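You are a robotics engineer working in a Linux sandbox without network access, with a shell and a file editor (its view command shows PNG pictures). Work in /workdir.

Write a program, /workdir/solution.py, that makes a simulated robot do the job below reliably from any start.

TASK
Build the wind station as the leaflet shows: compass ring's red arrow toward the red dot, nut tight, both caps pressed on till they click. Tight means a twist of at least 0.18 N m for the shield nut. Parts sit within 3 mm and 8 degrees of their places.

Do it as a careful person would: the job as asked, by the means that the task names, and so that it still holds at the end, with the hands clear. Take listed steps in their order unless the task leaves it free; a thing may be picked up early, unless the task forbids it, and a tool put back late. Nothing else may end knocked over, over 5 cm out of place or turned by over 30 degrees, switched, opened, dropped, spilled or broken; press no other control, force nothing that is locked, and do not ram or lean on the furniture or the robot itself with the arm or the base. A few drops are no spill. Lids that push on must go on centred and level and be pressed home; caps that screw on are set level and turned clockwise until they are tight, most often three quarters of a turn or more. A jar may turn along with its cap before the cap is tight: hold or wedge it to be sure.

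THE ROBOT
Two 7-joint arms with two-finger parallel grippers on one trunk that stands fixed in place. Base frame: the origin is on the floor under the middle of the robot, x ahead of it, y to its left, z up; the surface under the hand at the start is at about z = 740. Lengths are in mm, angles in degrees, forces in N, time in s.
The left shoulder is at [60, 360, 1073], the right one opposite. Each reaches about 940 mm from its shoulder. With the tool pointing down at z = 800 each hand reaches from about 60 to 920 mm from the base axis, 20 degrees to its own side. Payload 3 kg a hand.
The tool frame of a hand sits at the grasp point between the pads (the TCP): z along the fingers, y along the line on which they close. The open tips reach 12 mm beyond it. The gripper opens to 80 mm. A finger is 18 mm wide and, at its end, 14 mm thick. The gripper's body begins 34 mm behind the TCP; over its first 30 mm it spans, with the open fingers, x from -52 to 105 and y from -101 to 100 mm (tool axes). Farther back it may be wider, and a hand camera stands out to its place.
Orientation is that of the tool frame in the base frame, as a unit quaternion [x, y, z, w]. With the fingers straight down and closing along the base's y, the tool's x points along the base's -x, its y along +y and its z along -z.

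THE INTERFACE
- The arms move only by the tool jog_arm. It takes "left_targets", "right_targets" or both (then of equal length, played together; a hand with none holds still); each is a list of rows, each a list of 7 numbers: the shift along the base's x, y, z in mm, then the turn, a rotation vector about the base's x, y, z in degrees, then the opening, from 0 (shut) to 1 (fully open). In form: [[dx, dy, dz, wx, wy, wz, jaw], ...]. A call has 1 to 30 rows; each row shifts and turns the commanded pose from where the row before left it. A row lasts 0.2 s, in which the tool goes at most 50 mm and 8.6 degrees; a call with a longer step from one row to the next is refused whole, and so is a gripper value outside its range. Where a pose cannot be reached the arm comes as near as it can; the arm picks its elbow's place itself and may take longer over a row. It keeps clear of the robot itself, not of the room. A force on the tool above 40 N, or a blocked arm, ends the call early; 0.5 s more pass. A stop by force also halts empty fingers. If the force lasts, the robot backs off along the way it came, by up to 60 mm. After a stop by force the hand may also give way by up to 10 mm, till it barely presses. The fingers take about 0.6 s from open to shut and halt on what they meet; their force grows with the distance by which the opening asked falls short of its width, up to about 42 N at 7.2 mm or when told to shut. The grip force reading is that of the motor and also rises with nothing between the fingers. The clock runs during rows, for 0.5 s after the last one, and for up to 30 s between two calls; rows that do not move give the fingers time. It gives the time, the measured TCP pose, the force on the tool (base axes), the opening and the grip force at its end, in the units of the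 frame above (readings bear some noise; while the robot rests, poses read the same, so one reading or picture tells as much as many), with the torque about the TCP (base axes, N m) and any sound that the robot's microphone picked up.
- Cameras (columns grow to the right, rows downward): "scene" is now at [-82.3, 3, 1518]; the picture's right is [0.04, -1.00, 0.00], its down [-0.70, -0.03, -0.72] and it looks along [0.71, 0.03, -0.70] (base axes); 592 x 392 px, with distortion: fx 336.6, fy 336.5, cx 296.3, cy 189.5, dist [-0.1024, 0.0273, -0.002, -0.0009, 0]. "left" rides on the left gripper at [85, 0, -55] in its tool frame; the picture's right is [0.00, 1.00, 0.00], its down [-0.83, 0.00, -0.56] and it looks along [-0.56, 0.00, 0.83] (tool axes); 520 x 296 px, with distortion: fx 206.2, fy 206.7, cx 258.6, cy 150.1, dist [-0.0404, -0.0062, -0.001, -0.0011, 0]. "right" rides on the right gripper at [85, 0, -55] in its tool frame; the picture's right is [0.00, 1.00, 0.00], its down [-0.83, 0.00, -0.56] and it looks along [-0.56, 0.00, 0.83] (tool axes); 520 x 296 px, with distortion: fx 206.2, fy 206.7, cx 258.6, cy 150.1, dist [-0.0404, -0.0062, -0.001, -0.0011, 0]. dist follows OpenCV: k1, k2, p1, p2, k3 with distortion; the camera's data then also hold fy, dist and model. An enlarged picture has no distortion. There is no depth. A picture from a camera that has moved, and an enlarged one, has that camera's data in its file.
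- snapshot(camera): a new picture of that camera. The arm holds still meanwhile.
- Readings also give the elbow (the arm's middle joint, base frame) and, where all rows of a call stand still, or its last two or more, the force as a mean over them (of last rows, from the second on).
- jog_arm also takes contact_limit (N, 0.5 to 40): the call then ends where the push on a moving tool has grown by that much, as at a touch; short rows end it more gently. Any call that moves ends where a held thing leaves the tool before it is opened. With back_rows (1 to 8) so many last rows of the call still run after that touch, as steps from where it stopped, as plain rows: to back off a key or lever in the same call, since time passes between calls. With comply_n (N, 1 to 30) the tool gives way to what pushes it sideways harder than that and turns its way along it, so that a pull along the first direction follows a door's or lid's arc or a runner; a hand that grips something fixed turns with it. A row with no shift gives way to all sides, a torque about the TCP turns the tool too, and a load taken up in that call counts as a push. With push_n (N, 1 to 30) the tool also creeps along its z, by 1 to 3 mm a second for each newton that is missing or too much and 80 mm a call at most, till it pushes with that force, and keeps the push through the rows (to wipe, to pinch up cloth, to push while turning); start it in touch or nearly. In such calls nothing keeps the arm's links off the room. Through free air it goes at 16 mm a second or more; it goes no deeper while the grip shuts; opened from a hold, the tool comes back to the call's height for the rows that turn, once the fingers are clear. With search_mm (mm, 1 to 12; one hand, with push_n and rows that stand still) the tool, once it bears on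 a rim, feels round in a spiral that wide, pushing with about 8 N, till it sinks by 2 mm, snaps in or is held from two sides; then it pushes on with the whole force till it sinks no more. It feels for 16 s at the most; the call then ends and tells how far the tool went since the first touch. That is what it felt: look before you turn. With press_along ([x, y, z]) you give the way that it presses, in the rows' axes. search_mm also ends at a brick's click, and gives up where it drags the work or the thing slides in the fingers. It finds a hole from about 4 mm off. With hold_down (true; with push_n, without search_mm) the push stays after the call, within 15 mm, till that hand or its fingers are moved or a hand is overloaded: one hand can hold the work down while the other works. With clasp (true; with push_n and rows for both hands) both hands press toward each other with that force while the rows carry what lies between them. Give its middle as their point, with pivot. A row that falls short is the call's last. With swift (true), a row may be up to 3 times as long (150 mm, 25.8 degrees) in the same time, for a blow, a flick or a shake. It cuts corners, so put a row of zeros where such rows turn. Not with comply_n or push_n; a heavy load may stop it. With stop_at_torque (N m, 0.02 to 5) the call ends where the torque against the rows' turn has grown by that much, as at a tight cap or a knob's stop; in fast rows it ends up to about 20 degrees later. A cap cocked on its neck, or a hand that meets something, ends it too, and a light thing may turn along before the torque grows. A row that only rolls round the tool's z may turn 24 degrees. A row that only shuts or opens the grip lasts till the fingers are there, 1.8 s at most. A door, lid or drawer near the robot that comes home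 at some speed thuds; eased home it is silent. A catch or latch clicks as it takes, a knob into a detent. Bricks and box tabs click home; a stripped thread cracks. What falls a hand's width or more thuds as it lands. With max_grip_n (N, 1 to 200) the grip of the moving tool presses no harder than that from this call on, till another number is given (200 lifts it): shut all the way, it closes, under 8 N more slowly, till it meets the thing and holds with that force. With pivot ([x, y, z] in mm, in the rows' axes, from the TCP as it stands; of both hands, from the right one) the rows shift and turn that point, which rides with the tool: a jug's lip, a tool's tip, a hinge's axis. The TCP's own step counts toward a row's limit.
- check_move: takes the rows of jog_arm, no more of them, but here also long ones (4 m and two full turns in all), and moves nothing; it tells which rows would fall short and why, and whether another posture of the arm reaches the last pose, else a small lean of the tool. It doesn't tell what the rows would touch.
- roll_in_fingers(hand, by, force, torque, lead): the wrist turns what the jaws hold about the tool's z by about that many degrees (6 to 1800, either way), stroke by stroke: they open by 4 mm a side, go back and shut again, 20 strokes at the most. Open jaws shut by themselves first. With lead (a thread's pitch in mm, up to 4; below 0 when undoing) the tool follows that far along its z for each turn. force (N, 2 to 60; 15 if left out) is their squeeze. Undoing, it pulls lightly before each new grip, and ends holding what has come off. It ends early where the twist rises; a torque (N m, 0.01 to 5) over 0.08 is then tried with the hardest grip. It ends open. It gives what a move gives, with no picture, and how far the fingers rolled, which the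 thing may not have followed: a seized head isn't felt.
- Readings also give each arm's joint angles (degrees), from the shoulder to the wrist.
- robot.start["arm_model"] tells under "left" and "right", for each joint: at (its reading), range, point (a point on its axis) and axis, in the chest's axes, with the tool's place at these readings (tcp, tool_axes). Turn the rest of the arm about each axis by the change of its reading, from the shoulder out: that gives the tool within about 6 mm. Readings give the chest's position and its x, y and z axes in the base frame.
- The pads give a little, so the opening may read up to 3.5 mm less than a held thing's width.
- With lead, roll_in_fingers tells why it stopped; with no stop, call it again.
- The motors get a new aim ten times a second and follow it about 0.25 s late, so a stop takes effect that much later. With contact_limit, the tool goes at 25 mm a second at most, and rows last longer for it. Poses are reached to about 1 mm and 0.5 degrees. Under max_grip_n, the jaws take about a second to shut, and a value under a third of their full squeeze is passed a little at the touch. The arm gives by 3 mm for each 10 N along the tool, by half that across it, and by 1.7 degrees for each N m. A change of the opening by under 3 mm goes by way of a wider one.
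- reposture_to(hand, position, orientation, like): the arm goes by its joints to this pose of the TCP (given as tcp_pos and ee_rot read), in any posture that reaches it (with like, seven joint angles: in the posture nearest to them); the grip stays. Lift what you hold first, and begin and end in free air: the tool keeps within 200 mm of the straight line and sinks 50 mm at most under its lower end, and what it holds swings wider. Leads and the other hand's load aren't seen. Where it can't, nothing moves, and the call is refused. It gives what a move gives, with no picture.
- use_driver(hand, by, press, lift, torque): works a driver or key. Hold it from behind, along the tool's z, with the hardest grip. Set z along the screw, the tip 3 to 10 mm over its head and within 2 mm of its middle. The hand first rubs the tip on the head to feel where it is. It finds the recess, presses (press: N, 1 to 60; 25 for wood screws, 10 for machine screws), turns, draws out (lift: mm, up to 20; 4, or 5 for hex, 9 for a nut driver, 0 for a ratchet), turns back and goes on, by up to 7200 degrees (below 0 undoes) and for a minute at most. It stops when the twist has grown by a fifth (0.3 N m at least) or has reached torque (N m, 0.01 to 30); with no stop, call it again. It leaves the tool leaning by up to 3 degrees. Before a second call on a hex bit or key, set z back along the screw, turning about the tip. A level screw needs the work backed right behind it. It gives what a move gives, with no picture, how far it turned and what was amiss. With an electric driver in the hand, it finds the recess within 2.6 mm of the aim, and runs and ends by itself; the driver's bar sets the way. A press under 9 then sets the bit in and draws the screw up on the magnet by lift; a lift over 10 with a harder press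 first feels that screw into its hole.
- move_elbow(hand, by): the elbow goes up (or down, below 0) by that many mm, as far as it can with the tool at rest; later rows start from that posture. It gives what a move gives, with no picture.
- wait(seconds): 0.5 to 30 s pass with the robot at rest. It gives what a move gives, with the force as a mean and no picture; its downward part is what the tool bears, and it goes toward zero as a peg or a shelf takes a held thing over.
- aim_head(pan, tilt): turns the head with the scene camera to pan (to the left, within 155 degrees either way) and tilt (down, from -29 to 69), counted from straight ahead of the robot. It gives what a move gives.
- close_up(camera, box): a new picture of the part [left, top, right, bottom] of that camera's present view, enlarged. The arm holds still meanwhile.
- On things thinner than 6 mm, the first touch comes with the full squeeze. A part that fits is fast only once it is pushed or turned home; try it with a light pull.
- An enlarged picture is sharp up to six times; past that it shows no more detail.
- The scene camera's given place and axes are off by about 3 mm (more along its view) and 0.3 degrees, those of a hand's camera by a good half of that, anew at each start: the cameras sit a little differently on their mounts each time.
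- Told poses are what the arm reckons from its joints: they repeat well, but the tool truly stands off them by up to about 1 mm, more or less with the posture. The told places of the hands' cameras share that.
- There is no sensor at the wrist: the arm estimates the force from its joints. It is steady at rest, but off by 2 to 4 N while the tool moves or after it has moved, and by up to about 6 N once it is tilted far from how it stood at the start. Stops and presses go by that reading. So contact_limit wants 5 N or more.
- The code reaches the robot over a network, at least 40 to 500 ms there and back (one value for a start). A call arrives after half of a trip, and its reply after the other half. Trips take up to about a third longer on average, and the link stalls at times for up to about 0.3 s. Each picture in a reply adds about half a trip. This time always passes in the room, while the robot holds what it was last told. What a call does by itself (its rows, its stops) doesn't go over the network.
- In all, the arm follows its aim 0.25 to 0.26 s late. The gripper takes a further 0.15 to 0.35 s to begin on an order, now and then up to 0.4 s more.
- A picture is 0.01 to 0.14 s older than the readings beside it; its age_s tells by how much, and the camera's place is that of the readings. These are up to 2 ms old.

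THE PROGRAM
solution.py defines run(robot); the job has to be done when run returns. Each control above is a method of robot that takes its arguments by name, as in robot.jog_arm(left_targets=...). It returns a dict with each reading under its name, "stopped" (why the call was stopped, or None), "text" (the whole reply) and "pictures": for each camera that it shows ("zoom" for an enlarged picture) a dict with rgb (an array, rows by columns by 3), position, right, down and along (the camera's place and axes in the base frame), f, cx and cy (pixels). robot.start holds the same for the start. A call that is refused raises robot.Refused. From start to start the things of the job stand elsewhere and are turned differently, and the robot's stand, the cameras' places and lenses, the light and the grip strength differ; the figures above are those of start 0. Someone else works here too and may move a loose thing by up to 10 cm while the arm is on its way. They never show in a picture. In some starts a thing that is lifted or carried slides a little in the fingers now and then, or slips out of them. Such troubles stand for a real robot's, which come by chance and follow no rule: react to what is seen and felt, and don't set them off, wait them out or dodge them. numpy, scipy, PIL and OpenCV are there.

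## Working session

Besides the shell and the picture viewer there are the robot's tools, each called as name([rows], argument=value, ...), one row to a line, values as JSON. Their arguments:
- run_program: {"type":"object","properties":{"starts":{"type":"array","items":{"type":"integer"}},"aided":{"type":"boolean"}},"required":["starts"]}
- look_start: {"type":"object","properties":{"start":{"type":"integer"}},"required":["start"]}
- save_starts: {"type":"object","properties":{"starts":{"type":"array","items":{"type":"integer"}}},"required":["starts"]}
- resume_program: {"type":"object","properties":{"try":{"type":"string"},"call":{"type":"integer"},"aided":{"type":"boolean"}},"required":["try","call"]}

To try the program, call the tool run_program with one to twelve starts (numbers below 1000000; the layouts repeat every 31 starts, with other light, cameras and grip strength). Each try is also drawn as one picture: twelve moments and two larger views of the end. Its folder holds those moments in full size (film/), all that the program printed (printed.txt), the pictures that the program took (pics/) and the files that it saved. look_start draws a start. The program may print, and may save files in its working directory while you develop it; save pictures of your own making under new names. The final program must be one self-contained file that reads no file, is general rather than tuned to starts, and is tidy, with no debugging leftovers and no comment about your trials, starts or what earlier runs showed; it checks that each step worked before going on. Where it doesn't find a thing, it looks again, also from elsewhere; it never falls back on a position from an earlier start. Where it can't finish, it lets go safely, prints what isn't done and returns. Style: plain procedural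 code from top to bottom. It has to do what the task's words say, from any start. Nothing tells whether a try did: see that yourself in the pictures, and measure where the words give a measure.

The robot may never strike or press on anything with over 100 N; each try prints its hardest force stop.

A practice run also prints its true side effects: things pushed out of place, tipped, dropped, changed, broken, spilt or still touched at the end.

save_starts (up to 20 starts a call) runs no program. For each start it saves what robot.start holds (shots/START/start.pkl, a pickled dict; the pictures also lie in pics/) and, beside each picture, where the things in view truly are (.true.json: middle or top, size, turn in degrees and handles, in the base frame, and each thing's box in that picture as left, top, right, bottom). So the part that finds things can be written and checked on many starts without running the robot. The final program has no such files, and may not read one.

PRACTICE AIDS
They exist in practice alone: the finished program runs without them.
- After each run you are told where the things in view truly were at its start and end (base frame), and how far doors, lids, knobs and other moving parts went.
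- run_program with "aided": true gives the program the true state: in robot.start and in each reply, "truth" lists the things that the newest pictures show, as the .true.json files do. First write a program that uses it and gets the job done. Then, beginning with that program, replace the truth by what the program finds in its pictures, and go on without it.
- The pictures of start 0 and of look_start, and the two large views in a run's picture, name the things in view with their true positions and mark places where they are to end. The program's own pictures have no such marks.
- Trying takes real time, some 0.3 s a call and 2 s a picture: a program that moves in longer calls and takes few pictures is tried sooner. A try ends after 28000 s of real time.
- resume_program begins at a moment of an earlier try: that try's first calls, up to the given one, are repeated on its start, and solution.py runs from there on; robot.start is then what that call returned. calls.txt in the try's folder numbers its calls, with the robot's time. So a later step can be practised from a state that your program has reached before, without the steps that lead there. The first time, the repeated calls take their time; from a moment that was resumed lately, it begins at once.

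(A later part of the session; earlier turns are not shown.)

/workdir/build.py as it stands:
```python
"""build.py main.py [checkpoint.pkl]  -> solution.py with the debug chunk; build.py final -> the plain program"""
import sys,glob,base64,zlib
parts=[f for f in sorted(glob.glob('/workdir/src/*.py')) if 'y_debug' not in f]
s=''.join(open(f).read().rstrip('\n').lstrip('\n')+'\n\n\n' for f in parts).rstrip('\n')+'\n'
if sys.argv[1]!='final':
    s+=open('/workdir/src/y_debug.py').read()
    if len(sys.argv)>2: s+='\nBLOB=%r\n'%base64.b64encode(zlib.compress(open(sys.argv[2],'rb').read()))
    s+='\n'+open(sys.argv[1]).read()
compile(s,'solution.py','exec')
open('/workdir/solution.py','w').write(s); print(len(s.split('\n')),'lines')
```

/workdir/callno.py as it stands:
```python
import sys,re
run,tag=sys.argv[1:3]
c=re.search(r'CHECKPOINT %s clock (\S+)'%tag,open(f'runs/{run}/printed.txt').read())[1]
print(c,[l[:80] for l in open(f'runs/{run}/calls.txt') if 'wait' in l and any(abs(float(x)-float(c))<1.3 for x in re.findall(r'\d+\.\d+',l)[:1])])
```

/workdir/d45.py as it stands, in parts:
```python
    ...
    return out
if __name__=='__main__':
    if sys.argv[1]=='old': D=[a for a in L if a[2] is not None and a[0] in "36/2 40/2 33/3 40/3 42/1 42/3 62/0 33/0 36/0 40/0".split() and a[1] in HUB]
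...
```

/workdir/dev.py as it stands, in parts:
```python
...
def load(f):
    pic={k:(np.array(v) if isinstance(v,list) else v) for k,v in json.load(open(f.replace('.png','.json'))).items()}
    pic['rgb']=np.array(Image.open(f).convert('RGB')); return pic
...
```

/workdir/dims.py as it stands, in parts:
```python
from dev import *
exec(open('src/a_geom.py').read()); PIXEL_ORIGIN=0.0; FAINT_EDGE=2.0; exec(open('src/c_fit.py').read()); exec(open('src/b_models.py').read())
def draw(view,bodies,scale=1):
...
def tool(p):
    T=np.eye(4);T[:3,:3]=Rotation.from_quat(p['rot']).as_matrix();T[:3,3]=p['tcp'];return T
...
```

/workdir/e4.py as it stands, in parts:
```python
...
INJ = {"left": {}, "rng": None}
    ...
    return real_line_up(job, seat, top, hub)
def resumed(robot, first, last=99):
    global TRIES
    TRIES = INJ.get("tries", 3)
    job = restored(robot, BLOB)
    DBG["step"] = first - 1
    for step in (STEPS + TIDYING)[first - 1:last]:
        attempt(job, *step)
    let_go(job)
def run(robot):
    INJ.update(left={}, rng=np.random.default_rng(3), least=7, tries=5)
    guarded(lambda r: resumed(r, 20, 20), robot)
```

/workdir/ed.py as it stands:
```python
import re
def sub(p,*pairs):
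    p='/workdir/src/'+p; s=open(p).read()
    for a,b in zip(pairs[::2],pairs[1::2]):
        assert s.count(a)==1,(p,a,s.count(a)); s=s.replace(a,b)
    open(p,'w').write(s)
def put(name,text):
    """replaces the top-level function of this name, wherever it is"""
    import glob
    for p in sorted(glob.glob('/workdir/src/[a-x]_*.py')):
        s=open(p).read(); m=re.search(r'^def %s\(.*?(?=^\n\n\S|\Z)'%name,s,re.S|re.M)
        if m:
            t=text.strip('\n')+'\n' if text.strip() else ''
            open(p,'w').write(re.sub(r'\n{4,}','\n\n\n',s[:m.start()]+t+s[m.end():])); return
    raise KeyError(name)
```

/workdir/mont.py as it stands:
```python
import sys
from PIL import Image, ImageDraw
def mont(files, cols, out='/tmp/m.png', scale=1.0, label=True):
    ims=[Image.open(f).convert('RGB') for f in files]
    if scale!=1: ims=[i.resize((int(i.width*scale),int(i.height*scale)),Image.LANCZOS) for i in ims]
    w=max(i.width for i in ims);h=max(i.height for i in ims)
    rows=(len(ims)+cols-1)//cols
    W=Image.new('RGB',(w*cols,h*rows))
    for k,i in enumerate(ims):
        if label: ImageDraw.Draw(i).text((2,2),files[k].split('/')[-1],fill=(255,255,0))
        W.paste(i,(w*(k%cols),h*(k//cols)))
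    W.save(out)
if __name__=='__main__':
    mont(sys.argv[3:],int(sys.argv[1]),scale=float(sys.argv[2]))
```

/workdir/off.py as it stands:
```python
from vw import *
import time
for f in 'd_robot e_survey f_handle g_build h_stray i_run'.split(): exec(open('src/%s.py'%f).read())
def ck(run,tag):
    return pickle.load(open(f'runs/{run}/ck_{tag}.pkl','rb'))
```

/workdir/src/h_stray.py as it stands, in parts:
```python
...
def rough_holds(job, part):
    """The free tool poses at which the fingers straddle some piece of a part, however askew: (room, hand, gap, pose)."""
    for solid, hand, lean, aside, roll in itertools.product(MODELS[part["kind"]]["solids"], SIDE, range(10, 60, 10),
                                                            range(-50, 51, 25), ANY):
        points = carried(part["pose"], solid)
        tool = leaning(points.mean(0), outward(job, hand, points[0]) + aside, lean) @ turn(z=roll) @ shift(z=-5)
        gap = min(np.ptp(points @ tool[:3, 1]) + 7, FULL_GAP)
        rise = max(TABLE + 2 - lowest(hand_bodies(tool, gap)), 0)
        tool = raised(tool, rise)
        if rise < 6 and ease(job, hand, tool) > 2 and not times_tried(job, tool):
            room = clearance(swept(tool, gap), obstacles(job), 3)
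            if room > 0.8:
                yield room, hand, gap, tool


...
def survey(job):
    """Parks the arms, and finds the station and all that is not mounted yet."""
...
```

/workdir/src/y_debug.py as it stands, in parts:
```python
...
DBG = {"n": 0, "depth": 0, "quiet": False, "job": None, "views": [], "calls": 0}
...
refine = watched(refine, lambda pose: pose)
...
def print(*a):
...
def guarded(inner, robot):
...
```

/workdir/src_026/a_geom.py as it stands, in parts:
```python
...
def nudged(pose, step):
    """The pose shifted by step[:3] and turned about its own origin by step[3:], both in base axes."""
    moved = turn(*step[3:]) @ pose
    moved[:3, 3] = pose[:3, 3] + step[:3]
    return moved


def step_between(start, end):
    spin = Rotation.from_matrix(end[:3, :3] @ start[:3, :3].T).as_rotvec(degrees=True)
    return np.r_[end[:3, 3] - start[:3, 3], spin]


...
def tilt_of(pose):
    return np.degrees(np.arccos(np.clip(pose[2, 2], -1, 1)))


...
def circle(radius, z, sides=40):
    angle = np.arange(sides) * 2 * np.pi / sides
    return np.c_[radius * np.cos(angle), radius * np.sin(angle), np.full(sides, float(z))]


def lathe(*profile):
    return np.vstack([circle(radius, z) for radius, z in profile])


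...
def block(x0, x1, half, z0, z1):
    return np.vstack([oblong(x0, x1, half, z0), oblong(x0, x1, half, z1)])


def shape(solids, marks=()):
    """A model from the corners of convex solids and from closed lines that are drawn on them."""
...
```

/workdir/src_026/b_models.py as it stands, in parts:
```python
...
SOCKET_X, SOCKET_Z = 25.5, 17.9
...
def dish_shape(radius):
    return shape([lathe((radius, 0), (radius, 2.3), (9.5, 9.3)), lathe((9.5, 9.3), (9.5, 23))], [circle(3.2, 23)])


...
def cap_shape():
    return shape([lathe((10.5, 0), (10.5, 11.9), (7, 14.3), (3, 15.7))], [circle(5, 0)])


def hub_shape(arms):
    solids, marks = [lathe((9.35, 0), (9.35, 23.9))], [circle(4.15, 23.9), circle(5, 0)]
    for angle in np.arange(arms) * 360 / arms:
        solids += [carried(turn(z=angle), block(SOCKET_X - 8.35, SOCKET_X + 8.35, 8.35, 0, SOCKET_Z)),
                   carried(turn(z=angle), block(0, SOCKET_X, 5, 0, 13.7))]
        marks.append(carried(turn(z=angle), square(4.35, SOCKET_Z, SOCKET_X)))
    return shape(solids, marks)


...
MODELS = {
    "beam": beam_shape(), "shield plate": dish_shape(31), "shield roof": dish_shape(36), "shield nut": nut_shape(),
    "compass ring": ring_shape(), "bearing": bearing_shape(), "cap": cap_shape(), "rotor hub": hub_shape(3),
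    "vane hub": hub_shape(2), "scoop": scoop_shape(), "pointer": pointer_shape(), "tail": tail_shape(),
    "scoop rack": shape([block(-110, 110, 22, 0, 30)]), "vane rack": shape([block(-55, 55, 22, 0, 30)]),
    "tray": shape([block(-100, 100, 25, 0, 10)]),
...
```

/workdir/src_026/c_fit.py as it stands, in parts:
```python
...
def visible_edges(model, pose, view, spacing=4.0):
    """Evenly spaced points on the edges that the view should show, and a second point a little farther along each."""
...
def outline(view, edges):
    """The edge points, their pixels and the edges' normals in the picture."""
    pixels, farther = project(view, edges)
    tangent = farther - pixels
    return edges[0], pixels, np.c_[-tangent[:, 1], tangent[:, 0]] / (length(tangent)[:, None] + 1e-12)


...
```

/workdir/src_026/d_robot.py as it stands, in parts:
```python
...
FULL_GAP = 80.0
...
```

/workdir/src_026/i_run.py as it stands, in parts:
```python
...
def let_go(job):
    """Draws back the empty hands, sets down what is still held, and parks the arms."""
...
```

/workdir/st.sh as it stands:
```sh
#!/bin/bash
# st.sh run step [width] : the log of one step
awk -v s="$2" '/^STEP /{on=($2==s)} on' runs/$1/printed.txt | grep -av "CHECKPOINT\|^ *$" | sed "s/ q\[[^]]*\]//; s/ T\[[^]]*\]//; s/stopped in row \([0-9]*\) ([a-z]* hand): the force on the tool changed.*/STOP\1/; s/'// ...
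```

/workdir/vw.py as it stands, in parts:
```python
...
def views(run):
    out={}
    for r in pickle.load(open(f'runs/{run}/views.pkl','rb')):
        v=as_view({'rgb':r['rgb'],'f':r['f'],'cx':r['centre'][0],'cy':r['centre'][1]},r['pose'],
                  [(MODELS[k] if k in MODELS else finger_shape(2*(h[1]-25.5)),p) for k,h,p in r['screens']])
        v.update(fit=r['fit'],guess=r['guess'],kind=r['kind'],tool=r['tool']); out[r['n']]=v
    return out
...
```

resume_program(try="026_start126", call=506, aided=true)

```text
start 126: the program ran to its end; ended at 1297 s after 106 calls; force stops 0; side effects: none; picture: runs/030_start126/film.png
truly, at the start (base frame, mm): spindle bearing middle [622.0, 71.0, 753.0], turned -84.0 degrees; spindle bearing middle [628.0, 21.0, 753.0], turned -84.0 degrees; rotor hub middle [673.0, 156.0, 752.0], turned -75.0 degrees; wind scoop middle [637.0, 278.0, 775.0], turned 105.0 degrees; wind scoop middle [709.0, 298.0, 775.0], turned 105.0 degrees; wind scoop middle [781.0, 318.0, 775.0], turned 105.0 degrees; compass ring middle [638.0, -157.0, 745.0], turned -82.0 degrees; vane hub middle [619.0, -336.0, 752.0], turned -120.0 degrees; vane tail middle [962.0, -385.0, 785.0], turned -93.0 degrees; vane pointer middle [903.0, -370.0, 768.0], turned -93.0 degrees; shield plate middle [725.0, 48.0, 751.0], turned -92.0 degrees; shield plate middle [730.0, -40.0, 751.0], turned -95.0 degrees; shield plate middle [733.0, -175.0, 751.0], turned -85.0 degrees; shield roof middle [807.0, -294.0, 751.0], turned -89.0 degrees; spindle cap middle [633.0, -29.0, 758.0], turned -84.0 degrees; spindle cap middle [638.0, -79.0, 758.0], turned -84.0 degrees
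truly, at the end (base frame, mm): spindle bearing middle [829.0, -169.0, 809.0], turned -40.0 degrees; rotor hub middle [836.0, 100.0, 825.0], turned -9.0 degrees; wind scoop middle [886.0, 86.0, 836.0], turned -9.0 degrees; wind scoop middle [817.0, 156.0, 836.0], turned 111.0 degrees; wind scoop middle [791.0, 61.0, 836.0], turned -129.0 degrees; compass ring middle [829.0, -169.0, 783.0], turned 89.0 degrees; vane hub middle [829.0, -169.0, 825.0], turned 14.0 degrees; vane tail middle [877.0, -259.0, 744.0], turned -57.0 degrees; vane pointer middle [779.0, -360.0, 768.0], turned -93.0 degrees; shield plate middle [831.0, -34.0, 812.0], turned -107.0 degrees; shield plate middle [830.0, -34.0, 794.0], turned -94.0 degrees; shield plate middle [830.0, -35.0, 776.0], turned -86.0 degrees; shield roof middle [831.0, -34.0, 830.0], turned -75.0 degrees; spindle cap middle [832.0, 101.0, 846.0], turned -69.0 degrees; spindle cap middle [829.0, -169.0, 846.0], turned -64.0 degrees; shield nut middle [830.0, -34.0, 850.0], turned -157.0 degrees




























































































































































































































































































































































































































































































































































































































































































































































































































































































































































































































































































































































































































































































































































































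


























































































































































































































































































































































































































































































































































































































































































































































































































































































































 TROUBLES [(20, 'the tail lay where no hand could lift it'), (20, 'the tail lay where no hand could lift it'), (20, 'the tail lay where no hand could lift it'), (20, 'the tail lay where no hand could lift it'), (20, 'the tail lay where no hand could lift it')] step 20
```

```bash
cd /workdir; ./st.sh 030_start126 20 190 | grep -v "^STOCK" | sed -n 1,32p
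```

```text
STEP 20 mount [right,tail]
LIFT none
SHOVE (right,72,[877.72 -242.81 770.25 | y-66.9 p-5.1 r-160.6],array([-150.,   0.,   0.]))
1054.9 r [863.0,-244.3,812.6] F[-0.3,2.8,0.7] w72.0 g0  
FIT 1 tail 0.84 [838.04 -233.61 753.97 | y-11.9 p13.4 r0.0] d=[-0.3,0.3,-0.4,0.0,0.1,-0.1] none
1057.8 r [877.5,-242.6,770.1] F[-1.4,2.6,1.7] w72.0 g0 {cl9} 
1062.0 r [877.7,-244.8,770.3] F[-1.6,-3.4,3.3] w8.4 g15 {max_grip_n: 15} 
1063.6 r [863.3,-246.5,769.4] F[-2.4,-0.4,2.3] w2.9 g14 {cl7} STOP5
1065.2 r [864.0,-245.2,770.2] F[-0.2,1.8,1.0] w71.8 g0 {max_grip_n: 200} 
Trouble with the tail: the tail lay where no hand could lift it
1066.3 r wai [864.0,-245.2,770.2] F[0.1,2.6,1.1] w71.8 g0 {seconds: 0.5} 
1070.0 r [863.4,-245.0,930.1] F[0.4,2.5,2.5] w79.8 g0 {max_grip_n: 200} 
1072.8 r [479.5,-499.7,979.6] F[0.5,1.5,0.3] w79.8 g0  
1078.6 l [761.3,100.8,909.5] F[1.6,-1.5,3.1] w79.6 g0  
FIT 2 rotor hub 0.77 [830.94 101.15 811.30 | y111.3 p0.0 r0.0] d=[-0.3,0.0,0.0,0.0,0.0,0.2] none
1086.4 l [480.2,500.3,979.8] F[1.0,-2.5,0.5] w79.6 g0  
1090.0 r [757.8,-169.4,909.4] F[-1.2,2.7,1.9] w79.8 g0  
FIT 3 vane hub 0.86 [828.21 -169.07 811.30 | y14.1 p0.0 r0.0] d=[-0.0,-0.3,0.0,0.0,0.0,0.1] none
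SPOTS tail [[844.0,-252.0]]
1098.2 r [735.2,-267.4,909.6] F[-1.4,3.5,1.6] w79.8 g0  
1099.9 r [798.8,-147.0,909.7] F[-1.4,1.7,1.8] w79.8 g0  
1102.1 r [829.0,-365.8,909.6] F[-1.2,2.7,1.4] w79.8 g0  
LOCATE tail [844.0,-252.0,754.0] ([845.89 -219.75 747.38 | y-43.6 p4.6 r90.3],90)
FIT 7 tail 0.00 [845.89 -219.75 747.38 | y-43.6 p4.6 r90.3] d=[1.9,32.2,-6.6,87.2,-30.9,-37.6] none
FIT 8 tail 0.00 [845.89 -219.75 747.38 | y-43.6 p4.6 r90.3] d=[1.9,32.2,-6.6,87.2,-30.9,-37.6] none
FIT 9 tail 0.00 [845.89 -219.75 747.38 | y-43.6 p4.6 r90.3] d=[1.9,32.2,-6.6,87.2,-30.9,-37.6] none
LIFT none
SHOVE (right,63,[859.01 -261.64 754.59 | y-120.4 p10.0 r-180.0],array([-150.,   0.,   0.]))
1123.2 r [854.8,-268.3,798.9] F[-1.0,1.0,0.9] w62.9 g0  
FIT 10 tail 0.66 [845.60 -220.04 746.49 | y-43.7 p4.8 r90.0] d=[-0.3,-0.3,-0.9,-0.0,0.3,-0.1] none
1126.2 r [858.3,-261.6,754.3] F[-0.8,1.4,1.7] w62.9 g0 {cl9} 
1130.2 r [858.7,-261.9,758.0] F[-2.6,0.3,7.5] w0.0 g12 {max_grip_n: 15} 
```

```bash
cd /workdir; ./st.sh 030_start126 20 190 | grep "^SHOVE\|^LOCATE"; cat > /tmp/p1.py <<'EOF'
import sys; sys.path.insert(0,'/workdir')
from ed import *
sub('h_stray.py','''        gap = min(np.ptp(points @ tool[:3, 1]) + 7, FULL_GAP)
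''','''        gap = np.ptp(points @ tool[:3, 1]) + 7
''','if rise < 6 and ease','if gap < 38 and rise < 6 and ease','yield room, hand, gap, tool','yield room - gap / 10, hand, gap, tool')
EOF
python3 /tmp/p1.py; python3 build.py e4.py runs/026_start126/ck_t5.pkl
```

```text
SHOVE (right,72,[877.72 -242.81 770.25 | y-66.9 p-5.1 r-160.6],array([-150.,   0.,   0.]))
LOCATE tail [844.0,-252.0,754.0] ([845.89 -219.75 747.38 | y-43.6 p4.6 r90.3],90)
SHOVE (right,63,[859.01 -261.64 754.59 | y-120.4 p10.0 r-180.0],array([-150.,   0.,   0.]))
LOCATE tail [860.0,-258.0,754.0] ([871.74 -223.43 746.96 | y-57.5 p4.3 r90.2],90)
SHOVE None
LOCATE tail [860.0,-260.0,754.0] ([871.75 -223.71 746.94 | y-57.5 p3.9 r90.6],91)
SHOVE None
LOCATE tail [860.0,-258.0,754.0] ([871.90 -223.51 746.90 | y-57.5 p4.1 r90.3],90)
SHOVE None
2187 lines
```

resume_program(try="026_start126", call=506, aided=true)

```text
start 126: the program ran to its end; ended at 1376 s after 142 calls; force stops 0; side effects: none; picture: runs/031_start126/film.png
truly, at the start (base frame, mm): spindle bearing middle [622.0, 71.0, 753.0], turned -84.0 degrees; spindle bearing middle [628.0, 21.0, 753.0], turned -84.0 degrees; rotor hub middle [673.0, 156.0, 752.0], turned -75.0 degrees; wind scoop middle [637.0, 278.0, 775.0], turned 105.0 degrees; wind scoop middle [709.0, 298.0, 775.0], turned 105.0 degrees; wind scoop middle [781.0, 318.0, 775.0], turned 105.0 degrees; compass ring middle [638.0, -157.0, 745.0], turned -82.0 degrees; vane hub middle [619.0, -336.0, 752.0], turned -120.0 degrees; vane tail middle [962.0, -385.0, 785.0], turned -93.0 degrees; vane pointer middle [903.0, -370.0, 768.0], turned -93.0 degrees; shield plate middle [725.0, 48.0, 751.0], turned -92.0 degrees; shield plate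 middle [730.0, -40.0, 751.0], turned -95.0 degrees; shield plate middle [733.0, -175.0, 751.0], turned -85.0 degrees; shield roof middle [807.0, -294.0, 751.0], turned -89.0 degrees; spindle cap middle [633.0, -29.0, 758.0], turned -84.0 degrees; spindle cap middle [638.0, -79.0, 758.0], turned -84.0 degrees
truly, at the end (base frame, mm): spindle bearing middle [829.0, -169.0, 809.0], turned -39.0 degrees; rotor hub middle [836.0, 100.0, 825.0], turned -9.0 degrees; wind scoop middle [886.0, 86.0, 836.0], turned -9.0 degrees; wind scoop middle [817.0, 156.0, 836.0], turned 111.0 degrees; wind scoop middle [791.0, 61.0, 836.0], turned -129.0 degrees; compass ring middle [829.0, -169.0, 783.0], turned 89.0 degrees; vane hub middle [829.0, -169.0, 825.0], turned 15.0 degrees; vane tail middle [886.0, -154.0, 844.0], turned 15.0 degrees; vane pointer middle [779.0, -360.0, 768.0], turned -93.0 degrees; shield plate middle [831.0, -34.0, 812.0], turned -107.0 degrees; shield plate middle [830.0, -34.0, 794.0], turned -94.0 degrees; shield plate middle [830.0, -35.0, 776.0], turned -86.0 degrees; shield roof middle [831.0, -34.0, 830.0], turned -75.0 degrees; spindle cap middle [832.0, 101.0, 846.0], turned -69.0 degrees; spindle cap middle [829.0, -169.0, 846.0], turned -64.0 degrees; shield nut middle [830.0, -34.0, 850.0], turned -157.0 degrees
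} 
CHECKPOINT end clock 1375.5




























































































































































































































































































































































































































































































































































































































































































































































































































































































































































































































































































































































































































































































































































































































































































































































































































































































































































































































































































































































































































































































































































































































































































































































































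 TROUBLES [(20, 'the tail lay where no hand could lift it'), (20, 'a move of the right hand was stopped in row 15 (right hand): the held thing left the tool;')] step 20
```

```bash
cd /workdir; ./st.sh 031_start126 20 190 | grep -v "^STOCK" | sed -n 1,12p;  ./st.sh 031_start126 20 190 | grep "^SHOVE\|^LOCATE"
```

```text
STEP 20 mount [right,tail]
LIFT none
SHOVE (right,27,[835.78 -234.75 762.98 | y31.6 p-47.7 r162.9],array([-150.,   0.,   0.]))
1052.8 r [801.5,-239.8,791.5] F[-1.9,2.3,1.8] w27.2 g0  
FIT 1 tail 0.76 [838.48 -233.92 754.34 | y-11.9 p13.3 r-0.1] d=[0.2,-0.0,-0.1,-0.1,0.1,0.0] none
1056.0 r [835.5,-235.0,763.1] F[-4.0,1.3,4.3] w27.0 g0 {cl9} 
1058.3 r [835.9,-234.8,763.3] F[-1.1,1.0,5.3] w12.7 g12 {max_grip_n: 15} 
1062.1 r [763.5,-233.6,762.9] F[0.1,2.9,2.0] w12.7 g12 {cl7} 
>> right hand out of reach,approached as far as the arm can: row 16 (row 16: joint 6 at its end (1 is at the shoulder); short by 6.0 mm and 0.0 degrees)
1063.2 r [761.8,-234.0,764.4] F[-0.8,2.1,3.2] w12.7 g12 {cl7} 
1064.2 r [761.9,-233.9,764.1] F[-0.2,3.4,2.1] w26.8 g0 {max_grip_n: 200} 
Trouble with the tail: the tail lay where no hand could lift it
SHOVE (right,27,[835.78 -234.75 762.98 | y31.6 p-47.7 r162.9],array([-150.,   0.,   0.]))
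LOCATE tail [790.0,-224.0,754.0] ([764.97 -230.51 747.12 | y-21.8 p4.9 r-89.5],89)
LOCATE tail [690.0,-200.0,747.0] ([703.53 -231.89 746.99 | y85.6 p4.4 r-90.2],90)
LOCATE tail [660.0,-240.0,748.0] ([649.57 -207.15 746.93 | y-97.9 p5.0 r-88.8],89)
LOCATE tail [692.0,-166.0,754.0] ([683.27 -133.90 746.88 | y-33.4 p4.1 r90.2],90)
```

```bash
cd /workdir; cat > /tmp/p1.py <<'EOF'
import sys; sys.path.insert(0,'/workdir')
from ed import *
sub('h_stray.py','yield room - gap / 10, hand, gap, tool','yield room - gap / 10 - lean / 40, hand, gap, tool','(room, hand, gap, pose)','(merit, hand, gap, pose)')
EOF
python3 /tmp/p1.py; grep -n "CHECKPOINT t\|^STEP\|^Trouble" runs/026_start133/printed.txt | head -20; python3 callno.py 026_start133 t1;  python3 callno.py 026_start133 t2
```

```text
3:STEP 1 calibrate ['left']
8:STEP 2 calibrate ['right']
13:STEP 3 survey []
28:STEP 4 mount ['right', 'shield plate', 1]
53:STEP 5 mount ['right', 'shield plate', 2]
64:Trouble with the second plate: a move of the right hand was stopped in row 1 (right hand): the held thing left the tool; the commanded pose is now the measured one
66:CHECKPOINT t1 clock 96.6
191:STEP 6 mount ['right', 'shield plate', 3]
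192:Trouble with the third plate: no shield plate is in sight
194:CHECKPOINT t2 clock 333.6
202:Trouble with the third plate: the shield plate is not where it was
204:CHECKPOINT t3 clock 361.7
304:Trouble with the third plate: no shield plate is in sight
306:CHECKPOINT t4 clock 557.1
314:Trouble with the third plate: the shield plate is not where it was
316:CHECKPOINT t5 clock 583.7
413:Trouble with the third plate: the fingers missed the shield plate
415:CHECKPOINT t6 clock 781.5
423:Trouble with the third plate: the shield plate is not where it was
425:CHECKPOINT t7 clock 811.7
96.6 ['48 96.6 s wait\n']
333.6 ['158 332.5 s wait\n', '159 333.6 s wait\n']
```

```bash
cd /workdir; python3 - <<'EOF'
s=open('e4.py').read()
s=s.replace('''def resumed(robot, first, last=99):''','''def resumed(robot, first, last=99, recover=False):''').replace('''    DBG["step"] = first - 1
''','''    DBG["step"] = first - 1
    if recover:
        let_go(job)
        survey(job)
''')
s=s[:s.index('def run(robot):')]+'''def run(robot):
    INJ.update(left={}, rng=np.random.default_rng(3), least=7, tries=4)
    guarded(lambda r: resumed(r, 5, 6, True), robot)
'''
open('e4.py','w').write(s)
EOF
python3 build.py e4.py runs/026_start133/ck_t1.pkl
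```

```text
2190 lines
```

resume_program(try="026_start133", call=48, aided=true)

```text
start 133: the program ran to its end; ended at 342 s after 110 calls; force stops 0; side effects: none; picture: runs/032_start133/film.png
truly, at the start (base frame, mm): spindle bearing middle [650.0, 52.0, 753.0], turned -98.0 degrees; spindle bearing middle [643.0, 2.0, 753.0], turned -98.0 degrees; rotor hub middle [638.0, 138.0, 752.0], turned -96.0 degrees; wind scoop middle [642.0, 301.0, 775.0], turned 101.0 degrees; wind scoop middle [715.0, 315.0, 775.0], turned 101.0 degrees; wind scoop middle [789.0, 330.0, 775.0], turned 101.0 degrees; compass ring middle [615.0, -193.0, 745.0], turned -58.0 degrees; vane hub middle [643.0, -285.0, 752.0], turned -126.0 degrees; vane tail middle [906.0, -284.0, 785.0], turned -58.0 degrees; vane pointer middle [848.0, -305.0, 768.0], turned -58.0 degrees; shield plate middle [727.0, 59.0, 751.0], turned -100.0 degrees; shield plate middle [727.0, -28.0, 751.0], turned -97.0 degrees; shield plate middle [723.0, -111.0, 751.0], turned -89.0 degrees; shield roof middle [751.0, -285.0, 751.0], turned -87.0 degrees; spindle cap middle [636.0, -48.0, 758.0], turned -98.0 degrees; spindle cap middle [630.0, -97.0, 758.0], turned -98.0 degrees
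truly, at the end (base frame, mm): spindle bearing middle [650.0, 52.0, 753.0], turned -98.0 degrees; spindle bearing middle [643.0, 2.0, 753.0], turned -98.0 degrees; rotor hub middle [638.0, 138.0, 752.0], turned -96.0 degrees; wind scoop middle [642.0, 301.0, 775.0], turned 101.0 degrees; wind scoop middle [715.0, 315.0, 775.0], turned 101.0 degrees; wind scoop middle [789.0, 330.0, 775.0], turned 101.0 degrees; compass ring middle [615.0, -193.0, 745.0], turned -58.0 degrees; vane hub middle [643.0, -285.0, 752.0], turned -126.0 degrees; vane tail middle [906.0, -284.0, 785.0], turned -58.0 degrees; vane pointer middle [848.0, -305.0, 768.0], turned -58.0 degrees; shield plate middle [830.0, -31.0, 812.0], turned -116.0 degrees; shield plate middle [830.0, -30.0, 794.0], turned -50.0 degrees; shield plate middle [830.0, -30.0, 776.0], turned -98.0 degrees; shield roof middle [751.0, -285.0, 751.0], turned -87.0 degrees; spindle cap middle [636.0, -48.0, 758.0], turned -98.0 degrees; spindle cap middle [630.0, -97.0, 758.0], turned -98.0 degrees
1, 979.7] F[0.0, -1.2, -0.1] T[0.06, 0.01, 0.12] w80.0 g0 q[-30, -11, 12, 145, 3, 45, -130] {'seconds': 0.5} 
CHECKPOINT end clock 342.2













































































































































































































































































































































































































































































































































































































































































































































































































































































































































































































































































































































































































































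














































































































































































































































































































































































































































































































































































































































































































































































































































































































































































































































































































































 TROUBLES [(5, 'the shield plate is not where it was')] step 6
```

```bash
cd /workdir; grep "^SPOTS\|^SHOVE\|^LOCATE\|^LIFT\|^HAND\|^Trouble\|^LAID\|^STEP\|^PLAN\|^SITS" runs/032_start133/printed.txt | cut -c1-200
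```

```text
SPOTS shield plate [[698.0, -36.0], [1028.0, 146.0], [1028.0, 68.0]]
LOCATE shield plate [698.0, -36.0, 754.0] ('[684.57 -37.39 763.49 | y-55.8 p-38.4 r-162.4]', 138)
STEP 5 mount ['right', 'shield plate', 2]
LIFT shield plate left w 62.0 [] lean 7 [686.04 -37.43 768.33 | y-22.3 p3.7 r174.0]
Trouble with the second plate: the shield plate is not where it was
SPOTS shield plate [[698.0, -36.0], [1028.0, 146.0], [1028.0, 68.0]]
LOCATE shield plate [698.0, -36.0, 754.0] ('[684.60 -37.40 763.57 | y-57.6 p-37.3 r-161.5]', 139)
LIFT shield plate left w 62.0 [] lean 6 [686.06 -37.58 768.40 | y156.5 p-4.2 r-175.1]
PLAN left shield plate [687.63 -38.17 768.40 | y156.5 p-4.2 r-175.1] w 62.0 grip [4.00 -2.26 -3.15 | y150.0 p45.0 r0.0]
HANDOVER shield plate left [1.32 -0.65 6.29 | y-133.7 p40.3 r35.0]
PLAN right shield plate [678.59 -12.15 1005.88 | y175.1 p-51.2 r116.1] w 19 grip [2.15 2.15 25.42 | y45.0 p-15.0 r180.0]
LAID [ 720. -160.  752.]
LOCATE shield plate [720.0, -160.0, 752.0] ('[719.43 -160.55 740.35 | y-158.9 p-0.6 r0.2]', 1)
PLAN right shield plate [719.81 -160.11 765.80 | y6.1 p-34.0 r180.0] w 19 grip [0.63 -0.02 25.87 | y164.8 p-34.6 r-179.6]
SITS shield plate True [0.3, -0.3, 0.1, -0.1, 0.4, -0.0]
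STEP 6 mount ['right', 'shield plate', 3]
PLAN right shield plate [726.59 58.87 765.81 | y30.0 p-34.0 r180.0] w 19 grip [-0.31 -0.18 25.87 | y30.0 p-34.0 r180.0]
SITS shield plate True [-0.0, -0.7, -0.1, -0.1, 0.3, -0.0]
```

```bash
cd /workdir; grep -B3 "^Trouble\|^PLAN left" runs/032_start133/printed.txt | cut -c1-200; grep "FIT" runs/032_start133/printed.txt | head -14 | cut -c1-150
```

```text
  148.5 r jog [479.9, -500.4, 980.3] F[-0.7, -0.6, -0.9] T[0.13, 0.05, -0.05] w80.0 g0 q[-31, -11, 12, 145, 3, 45, -131]  
  153.4 l jog [690.7, -34.5, 813.1] F[0.7, 0.4, 0.8] T[-0.02, 0.23, -0.02] w71.0 g0 q[17, 58, 20, 70, -13, 57, -166]  
   FIT 7 shield plate 0.33 [683.94 -36.95 763.56 | y-55.9 p-38.6 r-162.2] d=[-0.6, 0.4, 0.1, -0.1, -0.2, 0.0] none
Trouble with the second plate: the shield plate is not where it was
--
  208.6 r rep [480.1, -499.4, 980.0] F[0.0, -0.5, -0.8] T[0.08, -0.02, 0.17] w80.0 g0 q[-17, -10, -1, 145, 0, 45, -128] {'hand': 'right', 'position': [480.0, -500.0, 980.0], 'like': [0, 10, 0, 125, 0,
  214.0 l jog [689.8, -36.4, 812.8] F[0.8, 1.5, -0.1] T[-0.12, 0.23, 0.05] w71.0 g0 q[26, 56, 8, 69, -1, 58, 8]  
   FIT 14 shield plate 0.72 [686.16 -37.99 763.03 | y-57.6 p-37.3 r-161.5] d=[1.6, -0.6, -0.5, -0.0, -0.0, -0.0] none
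PLAN left shield plate [687.63 -38.17 768.40 | y156.5 p-4.2 r-175.1] w 62.0 grip [4.00 -2.26 -3.15 | y150.0 p45.0 r0.0]
   FIT 4 shield plate 0.00 [684.57 -37.39 763.49 | y-55.8 p-38.4 r-162.4] d=[-13.4, -1.4, 9.5, 150.4, -69.6, 62.9] none
   FIT 5 shield plate 0.00 [684.57 -37.39 763.49 | y-55.8 p-38.4 r-162.4] d=[-13.4, -1.4, 9.5, 150.4, -69.6, 62.9] none
   FIT 6 shield plate 0.00 [684.57 -37.39 763.49 | y-55.8 p-38.4 r-162.4] d=[-13.4, -1.4, 9.5, 150.4, -69.6, 62.9] none
   FIT 7 shield plate 0.33 [683.94 -36.95 763.56 | y-55.9 p-38.6 r-162.2] d=[-0.6, 0.4, 0.1, -0.1, -0.2, 0.0] none
   FIT 11 shield plate 0.00 [684.60 -37.40 763.57 | y-57.6 p-37.3 r-161.5] d=[-13.4, -1.4, 9.6, 150.1, -72.2, 62.2] none
   FIT 12 shield plate 0.00 [684.60 -37.40 763.57 | y-57.6 p-37.3 r-161.5] d=[-13.4, -1.4, 9.6, 150.1, -72.2, 62.2] none
   FIT 13 shield plate 0.00 [684.60 -37.40 763.57 | y-57.6 p-37.3 r-161.5] d=[-13.4, -1.4, 9.6, 150.1, -72.2, 62.2] none
   FIT 14 shield plate 0.72 [686.16 -37.99 763.03 | y-57.6 p-37.3 r-161.5] d=[1.6, -0.6, -0.5, -0.0, -0.0, -0.0] none
   FIT 15 shield plate 0.91 [1.03 -0.27 6.19 | y-133.6 p40.3 r35.1] d=[0.8, -0.9, 0.6, -3.2, -6.2, 1.9] none
   FIT 16 shield plate 0.87 [-9.35 1.09 89.60 | y52.4 p-9.3 r166.5] d=[-0.4, 0.3, 1.1, -2.9, -1.6, 6.4] none
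   FIT 17 shield plate 0.65 [-9.38 0.23 23.66 | y38.5 p-10.9 r170.3] d=[0.4, 0.3, -0.1, 1.1, 0.2, -7.2] none
   FIT 18 shield plate 0.00 [719.43 -160.55 740.35 | y-158.9 p-0.6 r0.2] d=[-0.6, -0.5, -11.2, -0.8, -0.4, -158.9] none
   FIT 19 shield plate 0.00 [719.43 -160.55 740.35 | y-158.9 p-0.6 r0.2] d=[-0.6, -0.5, -11.2, -0.8, -0.4, -158.9] none
   FIT 20 shield plate 0.00 [719.43 -160.55 740.35 | y-158.9 p-0.6 r0.2] d=[-0.6, -0.5, -11.2, -0.8, -0.4, -158.9] none
```

```bash
cd /workdir/runs/032_start133; python3 ../../mont.py 3 1 f004.jpg f005.jpg f006.jpg f007.jpg f014.jpg f016.jpg
```

```text
(no output)
```

View /tmp/m.png

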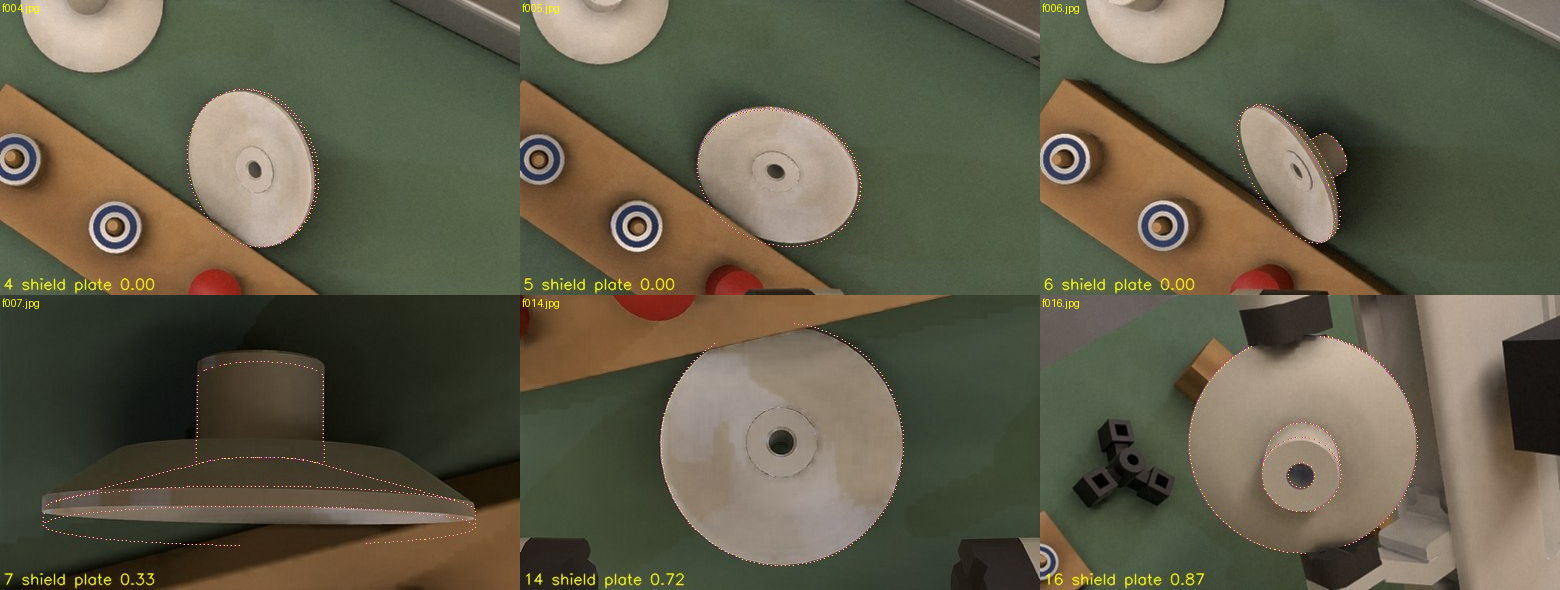

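```bash
cd /workdir; cat vw.py; cat > d46.py <<'EOF'
from off import *
V=views('032_start133')
def dish(radius,rs,zs,rim,marks=()):
    return shape([lathe((radius, 0), (radius, rim), (rs, zs)), lathe((9.5, zs), (9.5, 23))], [circle(3.2, 23)]+list(marks))
p0=V[14]['fit']; vs=[V[k] for k in (4,5,6,7,14)]
res=[]
for rs in (20,21,22,23):
  for zs in (8.5,9,9.5):
    for rim in (2,2.4):
        m=dish(31,rs,zs,rim); best=(None,0)
        for a in (-6,-3,0,3,6):
          p=nudged(p0,np.r_[0,0,0,a*np.cross(p0[:3,2],[0,0,1])/0.67])
          for reach in (3,1.5): p,s=refine(m,p,[V[7]],(5,5,5,9,9,9),reach)
          if s>best[1]: best=(p,s)
        res.append((round(best[1],3),rs,zs,rim,round(tilt_of(best[0])),best[0]))
res.sort(key=lambda r:-r[0])
for r in res[:8]: print(r[:5])
pickle.dump(res[0],open('/tmp/dish.pkl','wb'))
EOF
python3 d46.py
```

```text
from dims import *
def views(run):
    out={}
    for r in pickle.load(open(f'runs/{run}/views.pkl','rb')):
        v=as_view({'rgb':r['rgb'],'f':r['f'],'cx':r['centre'][0],'cy':r['centre'][1]},r['pose'],
                  [(MODELS[k] if k in MODELS else finger_shape(2*(h[1]-25.5)),p) for k,h,p in r['screens']])
        v.update(fit=r['fit'],guess=r['guess'],kind=r['kind'],tool=r['tool']); out[r['n']]=v
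    return out
def P(pose):
    r = Rotation.from_matrix(pose[:3, :3]).as_euler("ZYX", degrees=True)
    return "[%.2f %.2f %.2f | y%.1f p%.1f r%.1f]" % (*pose[:3, 3], *r)
(np.float64(0.924), 21, 9, 2, 134)
(np.float64(0.92), 22, 9, 2, 134)
(np.float64(0.846), 20, 9, 2, 134)
(np.float64(0.832), 21, 9.5, 2, 134)
(np.float64(0.83), 20, 9.5, 2, 134)
(np.float64(0.825), 22, 8.5, 2, 134)
(np.float64(0.821), 23, 9, 2, 134)
(np.float64(0.801), 23, 8.5, 2, 134)
```

```bash
cd /workdir; cat > d47.py <<'EOF'
from off import *
from PIL import Image
def draw(m,p,v,txt=''):
    im=np.ascontiguousarray(v['rgb'].clip(0,255).astype(np.uint8))
    for u,w in outline(v,visible_edges(m,p,v))[1].round().astype(int): im[w,u]=(255,0,255); im[w,u+1]=(255,255,0)
    cv2.putText(im,txt,(3,im.shape[0]-6),0,0.5,(255,255,0),1,cv2.LINE_AA); return cv2.resize(im,(520,296))
def sheet(ims,c):
    ims=ims+[ims[0]*0]*(-len(ims)%c); Image.fromarray(np.vstack([np.hstack(ims[i:i+c]) for i in range(0,len(ims),c)])).save('/tmp/m.png')
def dish(radius,rs,zs,rim,marks=()):
    return shape([lathe((radius, 0), (radius, rim), (rs, zs)), lathe((9.5, zs), (9.5, 23))], [circle(3.2, 23)]+list(marks))
if __name__=='__main__':
    V=views('032_start133'); p=pickle.load(open('/tmp/dish.pkl','rb'))[5]; m=dish(31,21.5,9,2)
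    ims=[]
    for k in (6,7,14):
        q,s=refine(m,p,[V[k]],(3,3,3,3,3,3),2); ims.append(draw(m,q,V[k],'%.2f'%s))
    # roofs: all views of roofs in some runs, support by profile
    tot={}
    for run in ('026_start124','026_start125','026_start127','026_start128'):
        for v in views(run).values():
            if v['kind'] in ('shield roof','shield plate'):
                R=36 if v['kind']=='shield roof' else 31
                for name,mm in [('old',MODELS[v['kind']])]+[(rs,dish(R,rs,9,2)) for rs in ((21.5,23,25,26.5) if R==36 else (21.5,))]:
                    q,s=refine(mm,v['fit'],[v],(1,1,1,1,1,0),1); tot.setdefault((v['kind'],name),[]).append(np.r_[s,step_between(v['fit'],q)[:3]])
                    if name==25 and run[-1]=='4': ims.append(draw(mm,q,v,'%.2f'%s))
    for k,a in tot.items(): print(k,np.mean(a,0).round(2),np.min(a,0)[0].round(2),len(a))
    sheet(ims[:6],3)
EOF
python3 d47.py
```

```text
('shield plate', 'old') [ 0.82 -0.07 -0.01 -0.06] 0.04 49
('shield plate', 21.5) [ 0.81 -0.01 -0.01 -0.04] 0.04 49
('shield roof', 'old') [ 0.85 -0.14 -0.   -0.12] 0.77 16
('shield roof', 21.5) [ 0.84 -0.09 -0.   -0.1 ] 0.77 16
('shield roof', 23) [ 0.84 -0.09 -0.   -0.1 ] 0.77 16
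('shield roof', 25) [ 0.85 -0.09 -0.   -0.1 ] 0.78 16
('shield roof', 26.5) [ 0.85 -0.09 -0.   -0.1 ] 0.77 16
```

View /tmp/m.png

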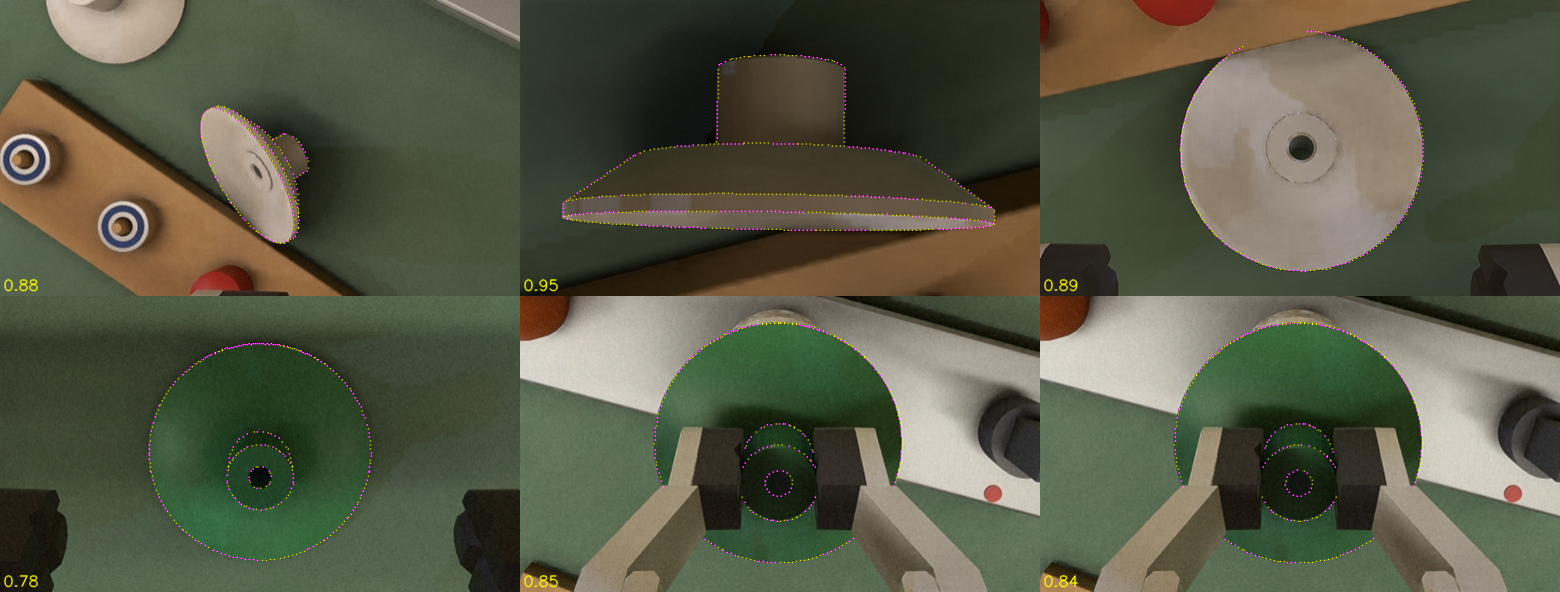

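```bash
cd /workdir; cat > /tmp/p1.py <<'EOF'
import sys; sys.path.insert(0,'/workdir')
from ed import *
sub('b_models.py','lathe((radius, 0), (radius, 2.3), (9.5, 9.3)), lathe((9.5, 9.3), (9.5, 23))','lathe((radius, 0), (radius, 2), (0.69 * radius, 9)), lathe((9.5, 9), (9.5, 23))',
 'block(0, SOCKET_X, 5, 0, 13.7)','block(0, SOCKET_X, 5, 0.2, 13.7)','(3, 15.7))], [circle(5, 0)]','(3, 15.7))], [circle(4.4, 0)]')
EOF
python3 /tmp/p1.py; cat e5.py; cat e0.py
```

```text
# development only: lets go of a part on the way, to practise the recovery
real_line_up, real_move = line_up, move
INJ = {"left": {}, "rng": None}
def line_up(job, seat, top, hub):
    global move
    if INJ["left"].get(DBG["step"], 0) > 0:
        INJ["left"][DBG["step"]] -= 1
        rng = INJ["rng"]
        def dropping(job, hand, *goals, gap=None):
            global move
            move = real_move
            poses = way_through(job, hand, goals, 40)
            k = max(int(len(poses) * 0.75 * rng.random() ** 2), INJ.get("least", 0))
            poses = poses[:k + 1]
            if not hub and rng.random() < INJ.get("tumble", 0):
                p = at_level(poses[-1], TABLE + 150)
                poses += [p] + way_to(job, hand, p, leaning(p[:3, 3], outward(job, hand, p[:3, 3]), 0) @ turn(y=rng.uniform(-5, 5)), 40)
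                poses += [poses[-1] @ turn(y=-a) for a in range(8, 50, 8)]
            w = min(job["load"]["width"] + 16, 80)
            play(job, hand, poses + poses[-1:] * 3, [0] * len(poses) + [w] * 3)
            set_gap(job, hand, w)
            set_gap(job, hand, 0)
            raise Mishap("INJ")
        move = dropping
    return real_line_up(job, seat, top, hub)
def resumed(robot, first, last=99):
    global TRIES
    TRIES = INJ.get("tries", 3)
    job = restored(robot, BLOB)
    DBG["step"] = first - 1
    for step in (STEPS + TIDYING)[first - 1:last]:
        attempt(job, *step)
    let_go(job)
def whole(robot):
    global TRIES
    TRIES = 4
    rng = np.random.default_rng(int(abs(robot.start["left_tcp_pos"][0] * 10 + robot.start["pictures"]["scene"]["f"] * 1000)))
    steps = [rng.choice(g) for g in ([4, 5, 6, 7, 8, 8], [10, 11, 12], [13, 14, 15, 16], [17, 18, 19], [20, 21])]
    INJ.update(left={int(s): 1 for s in steps}, rng=rng, least=2, tumble=0.5)
    job = connect(robot)
    for step in STEPS + TIDYING:
        if not attempt(job, *step):
            DBG["troubles"].append("GAVE UP")
            if DBG["step"] < 15:
                break
            attempt(job, "clear", let_go); attempt(job, "look", survey); DBG["step"] -= 2
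            for t in job["things"]: t["doubted"] = False
            if DBG["step"] in (17, 18):
                break
    let_go(job)
def run(robot):
    guarded(whole, robot)
```

```bash
cd /workdir; python3 build.py e0.py
```

```text
2150 lines
```

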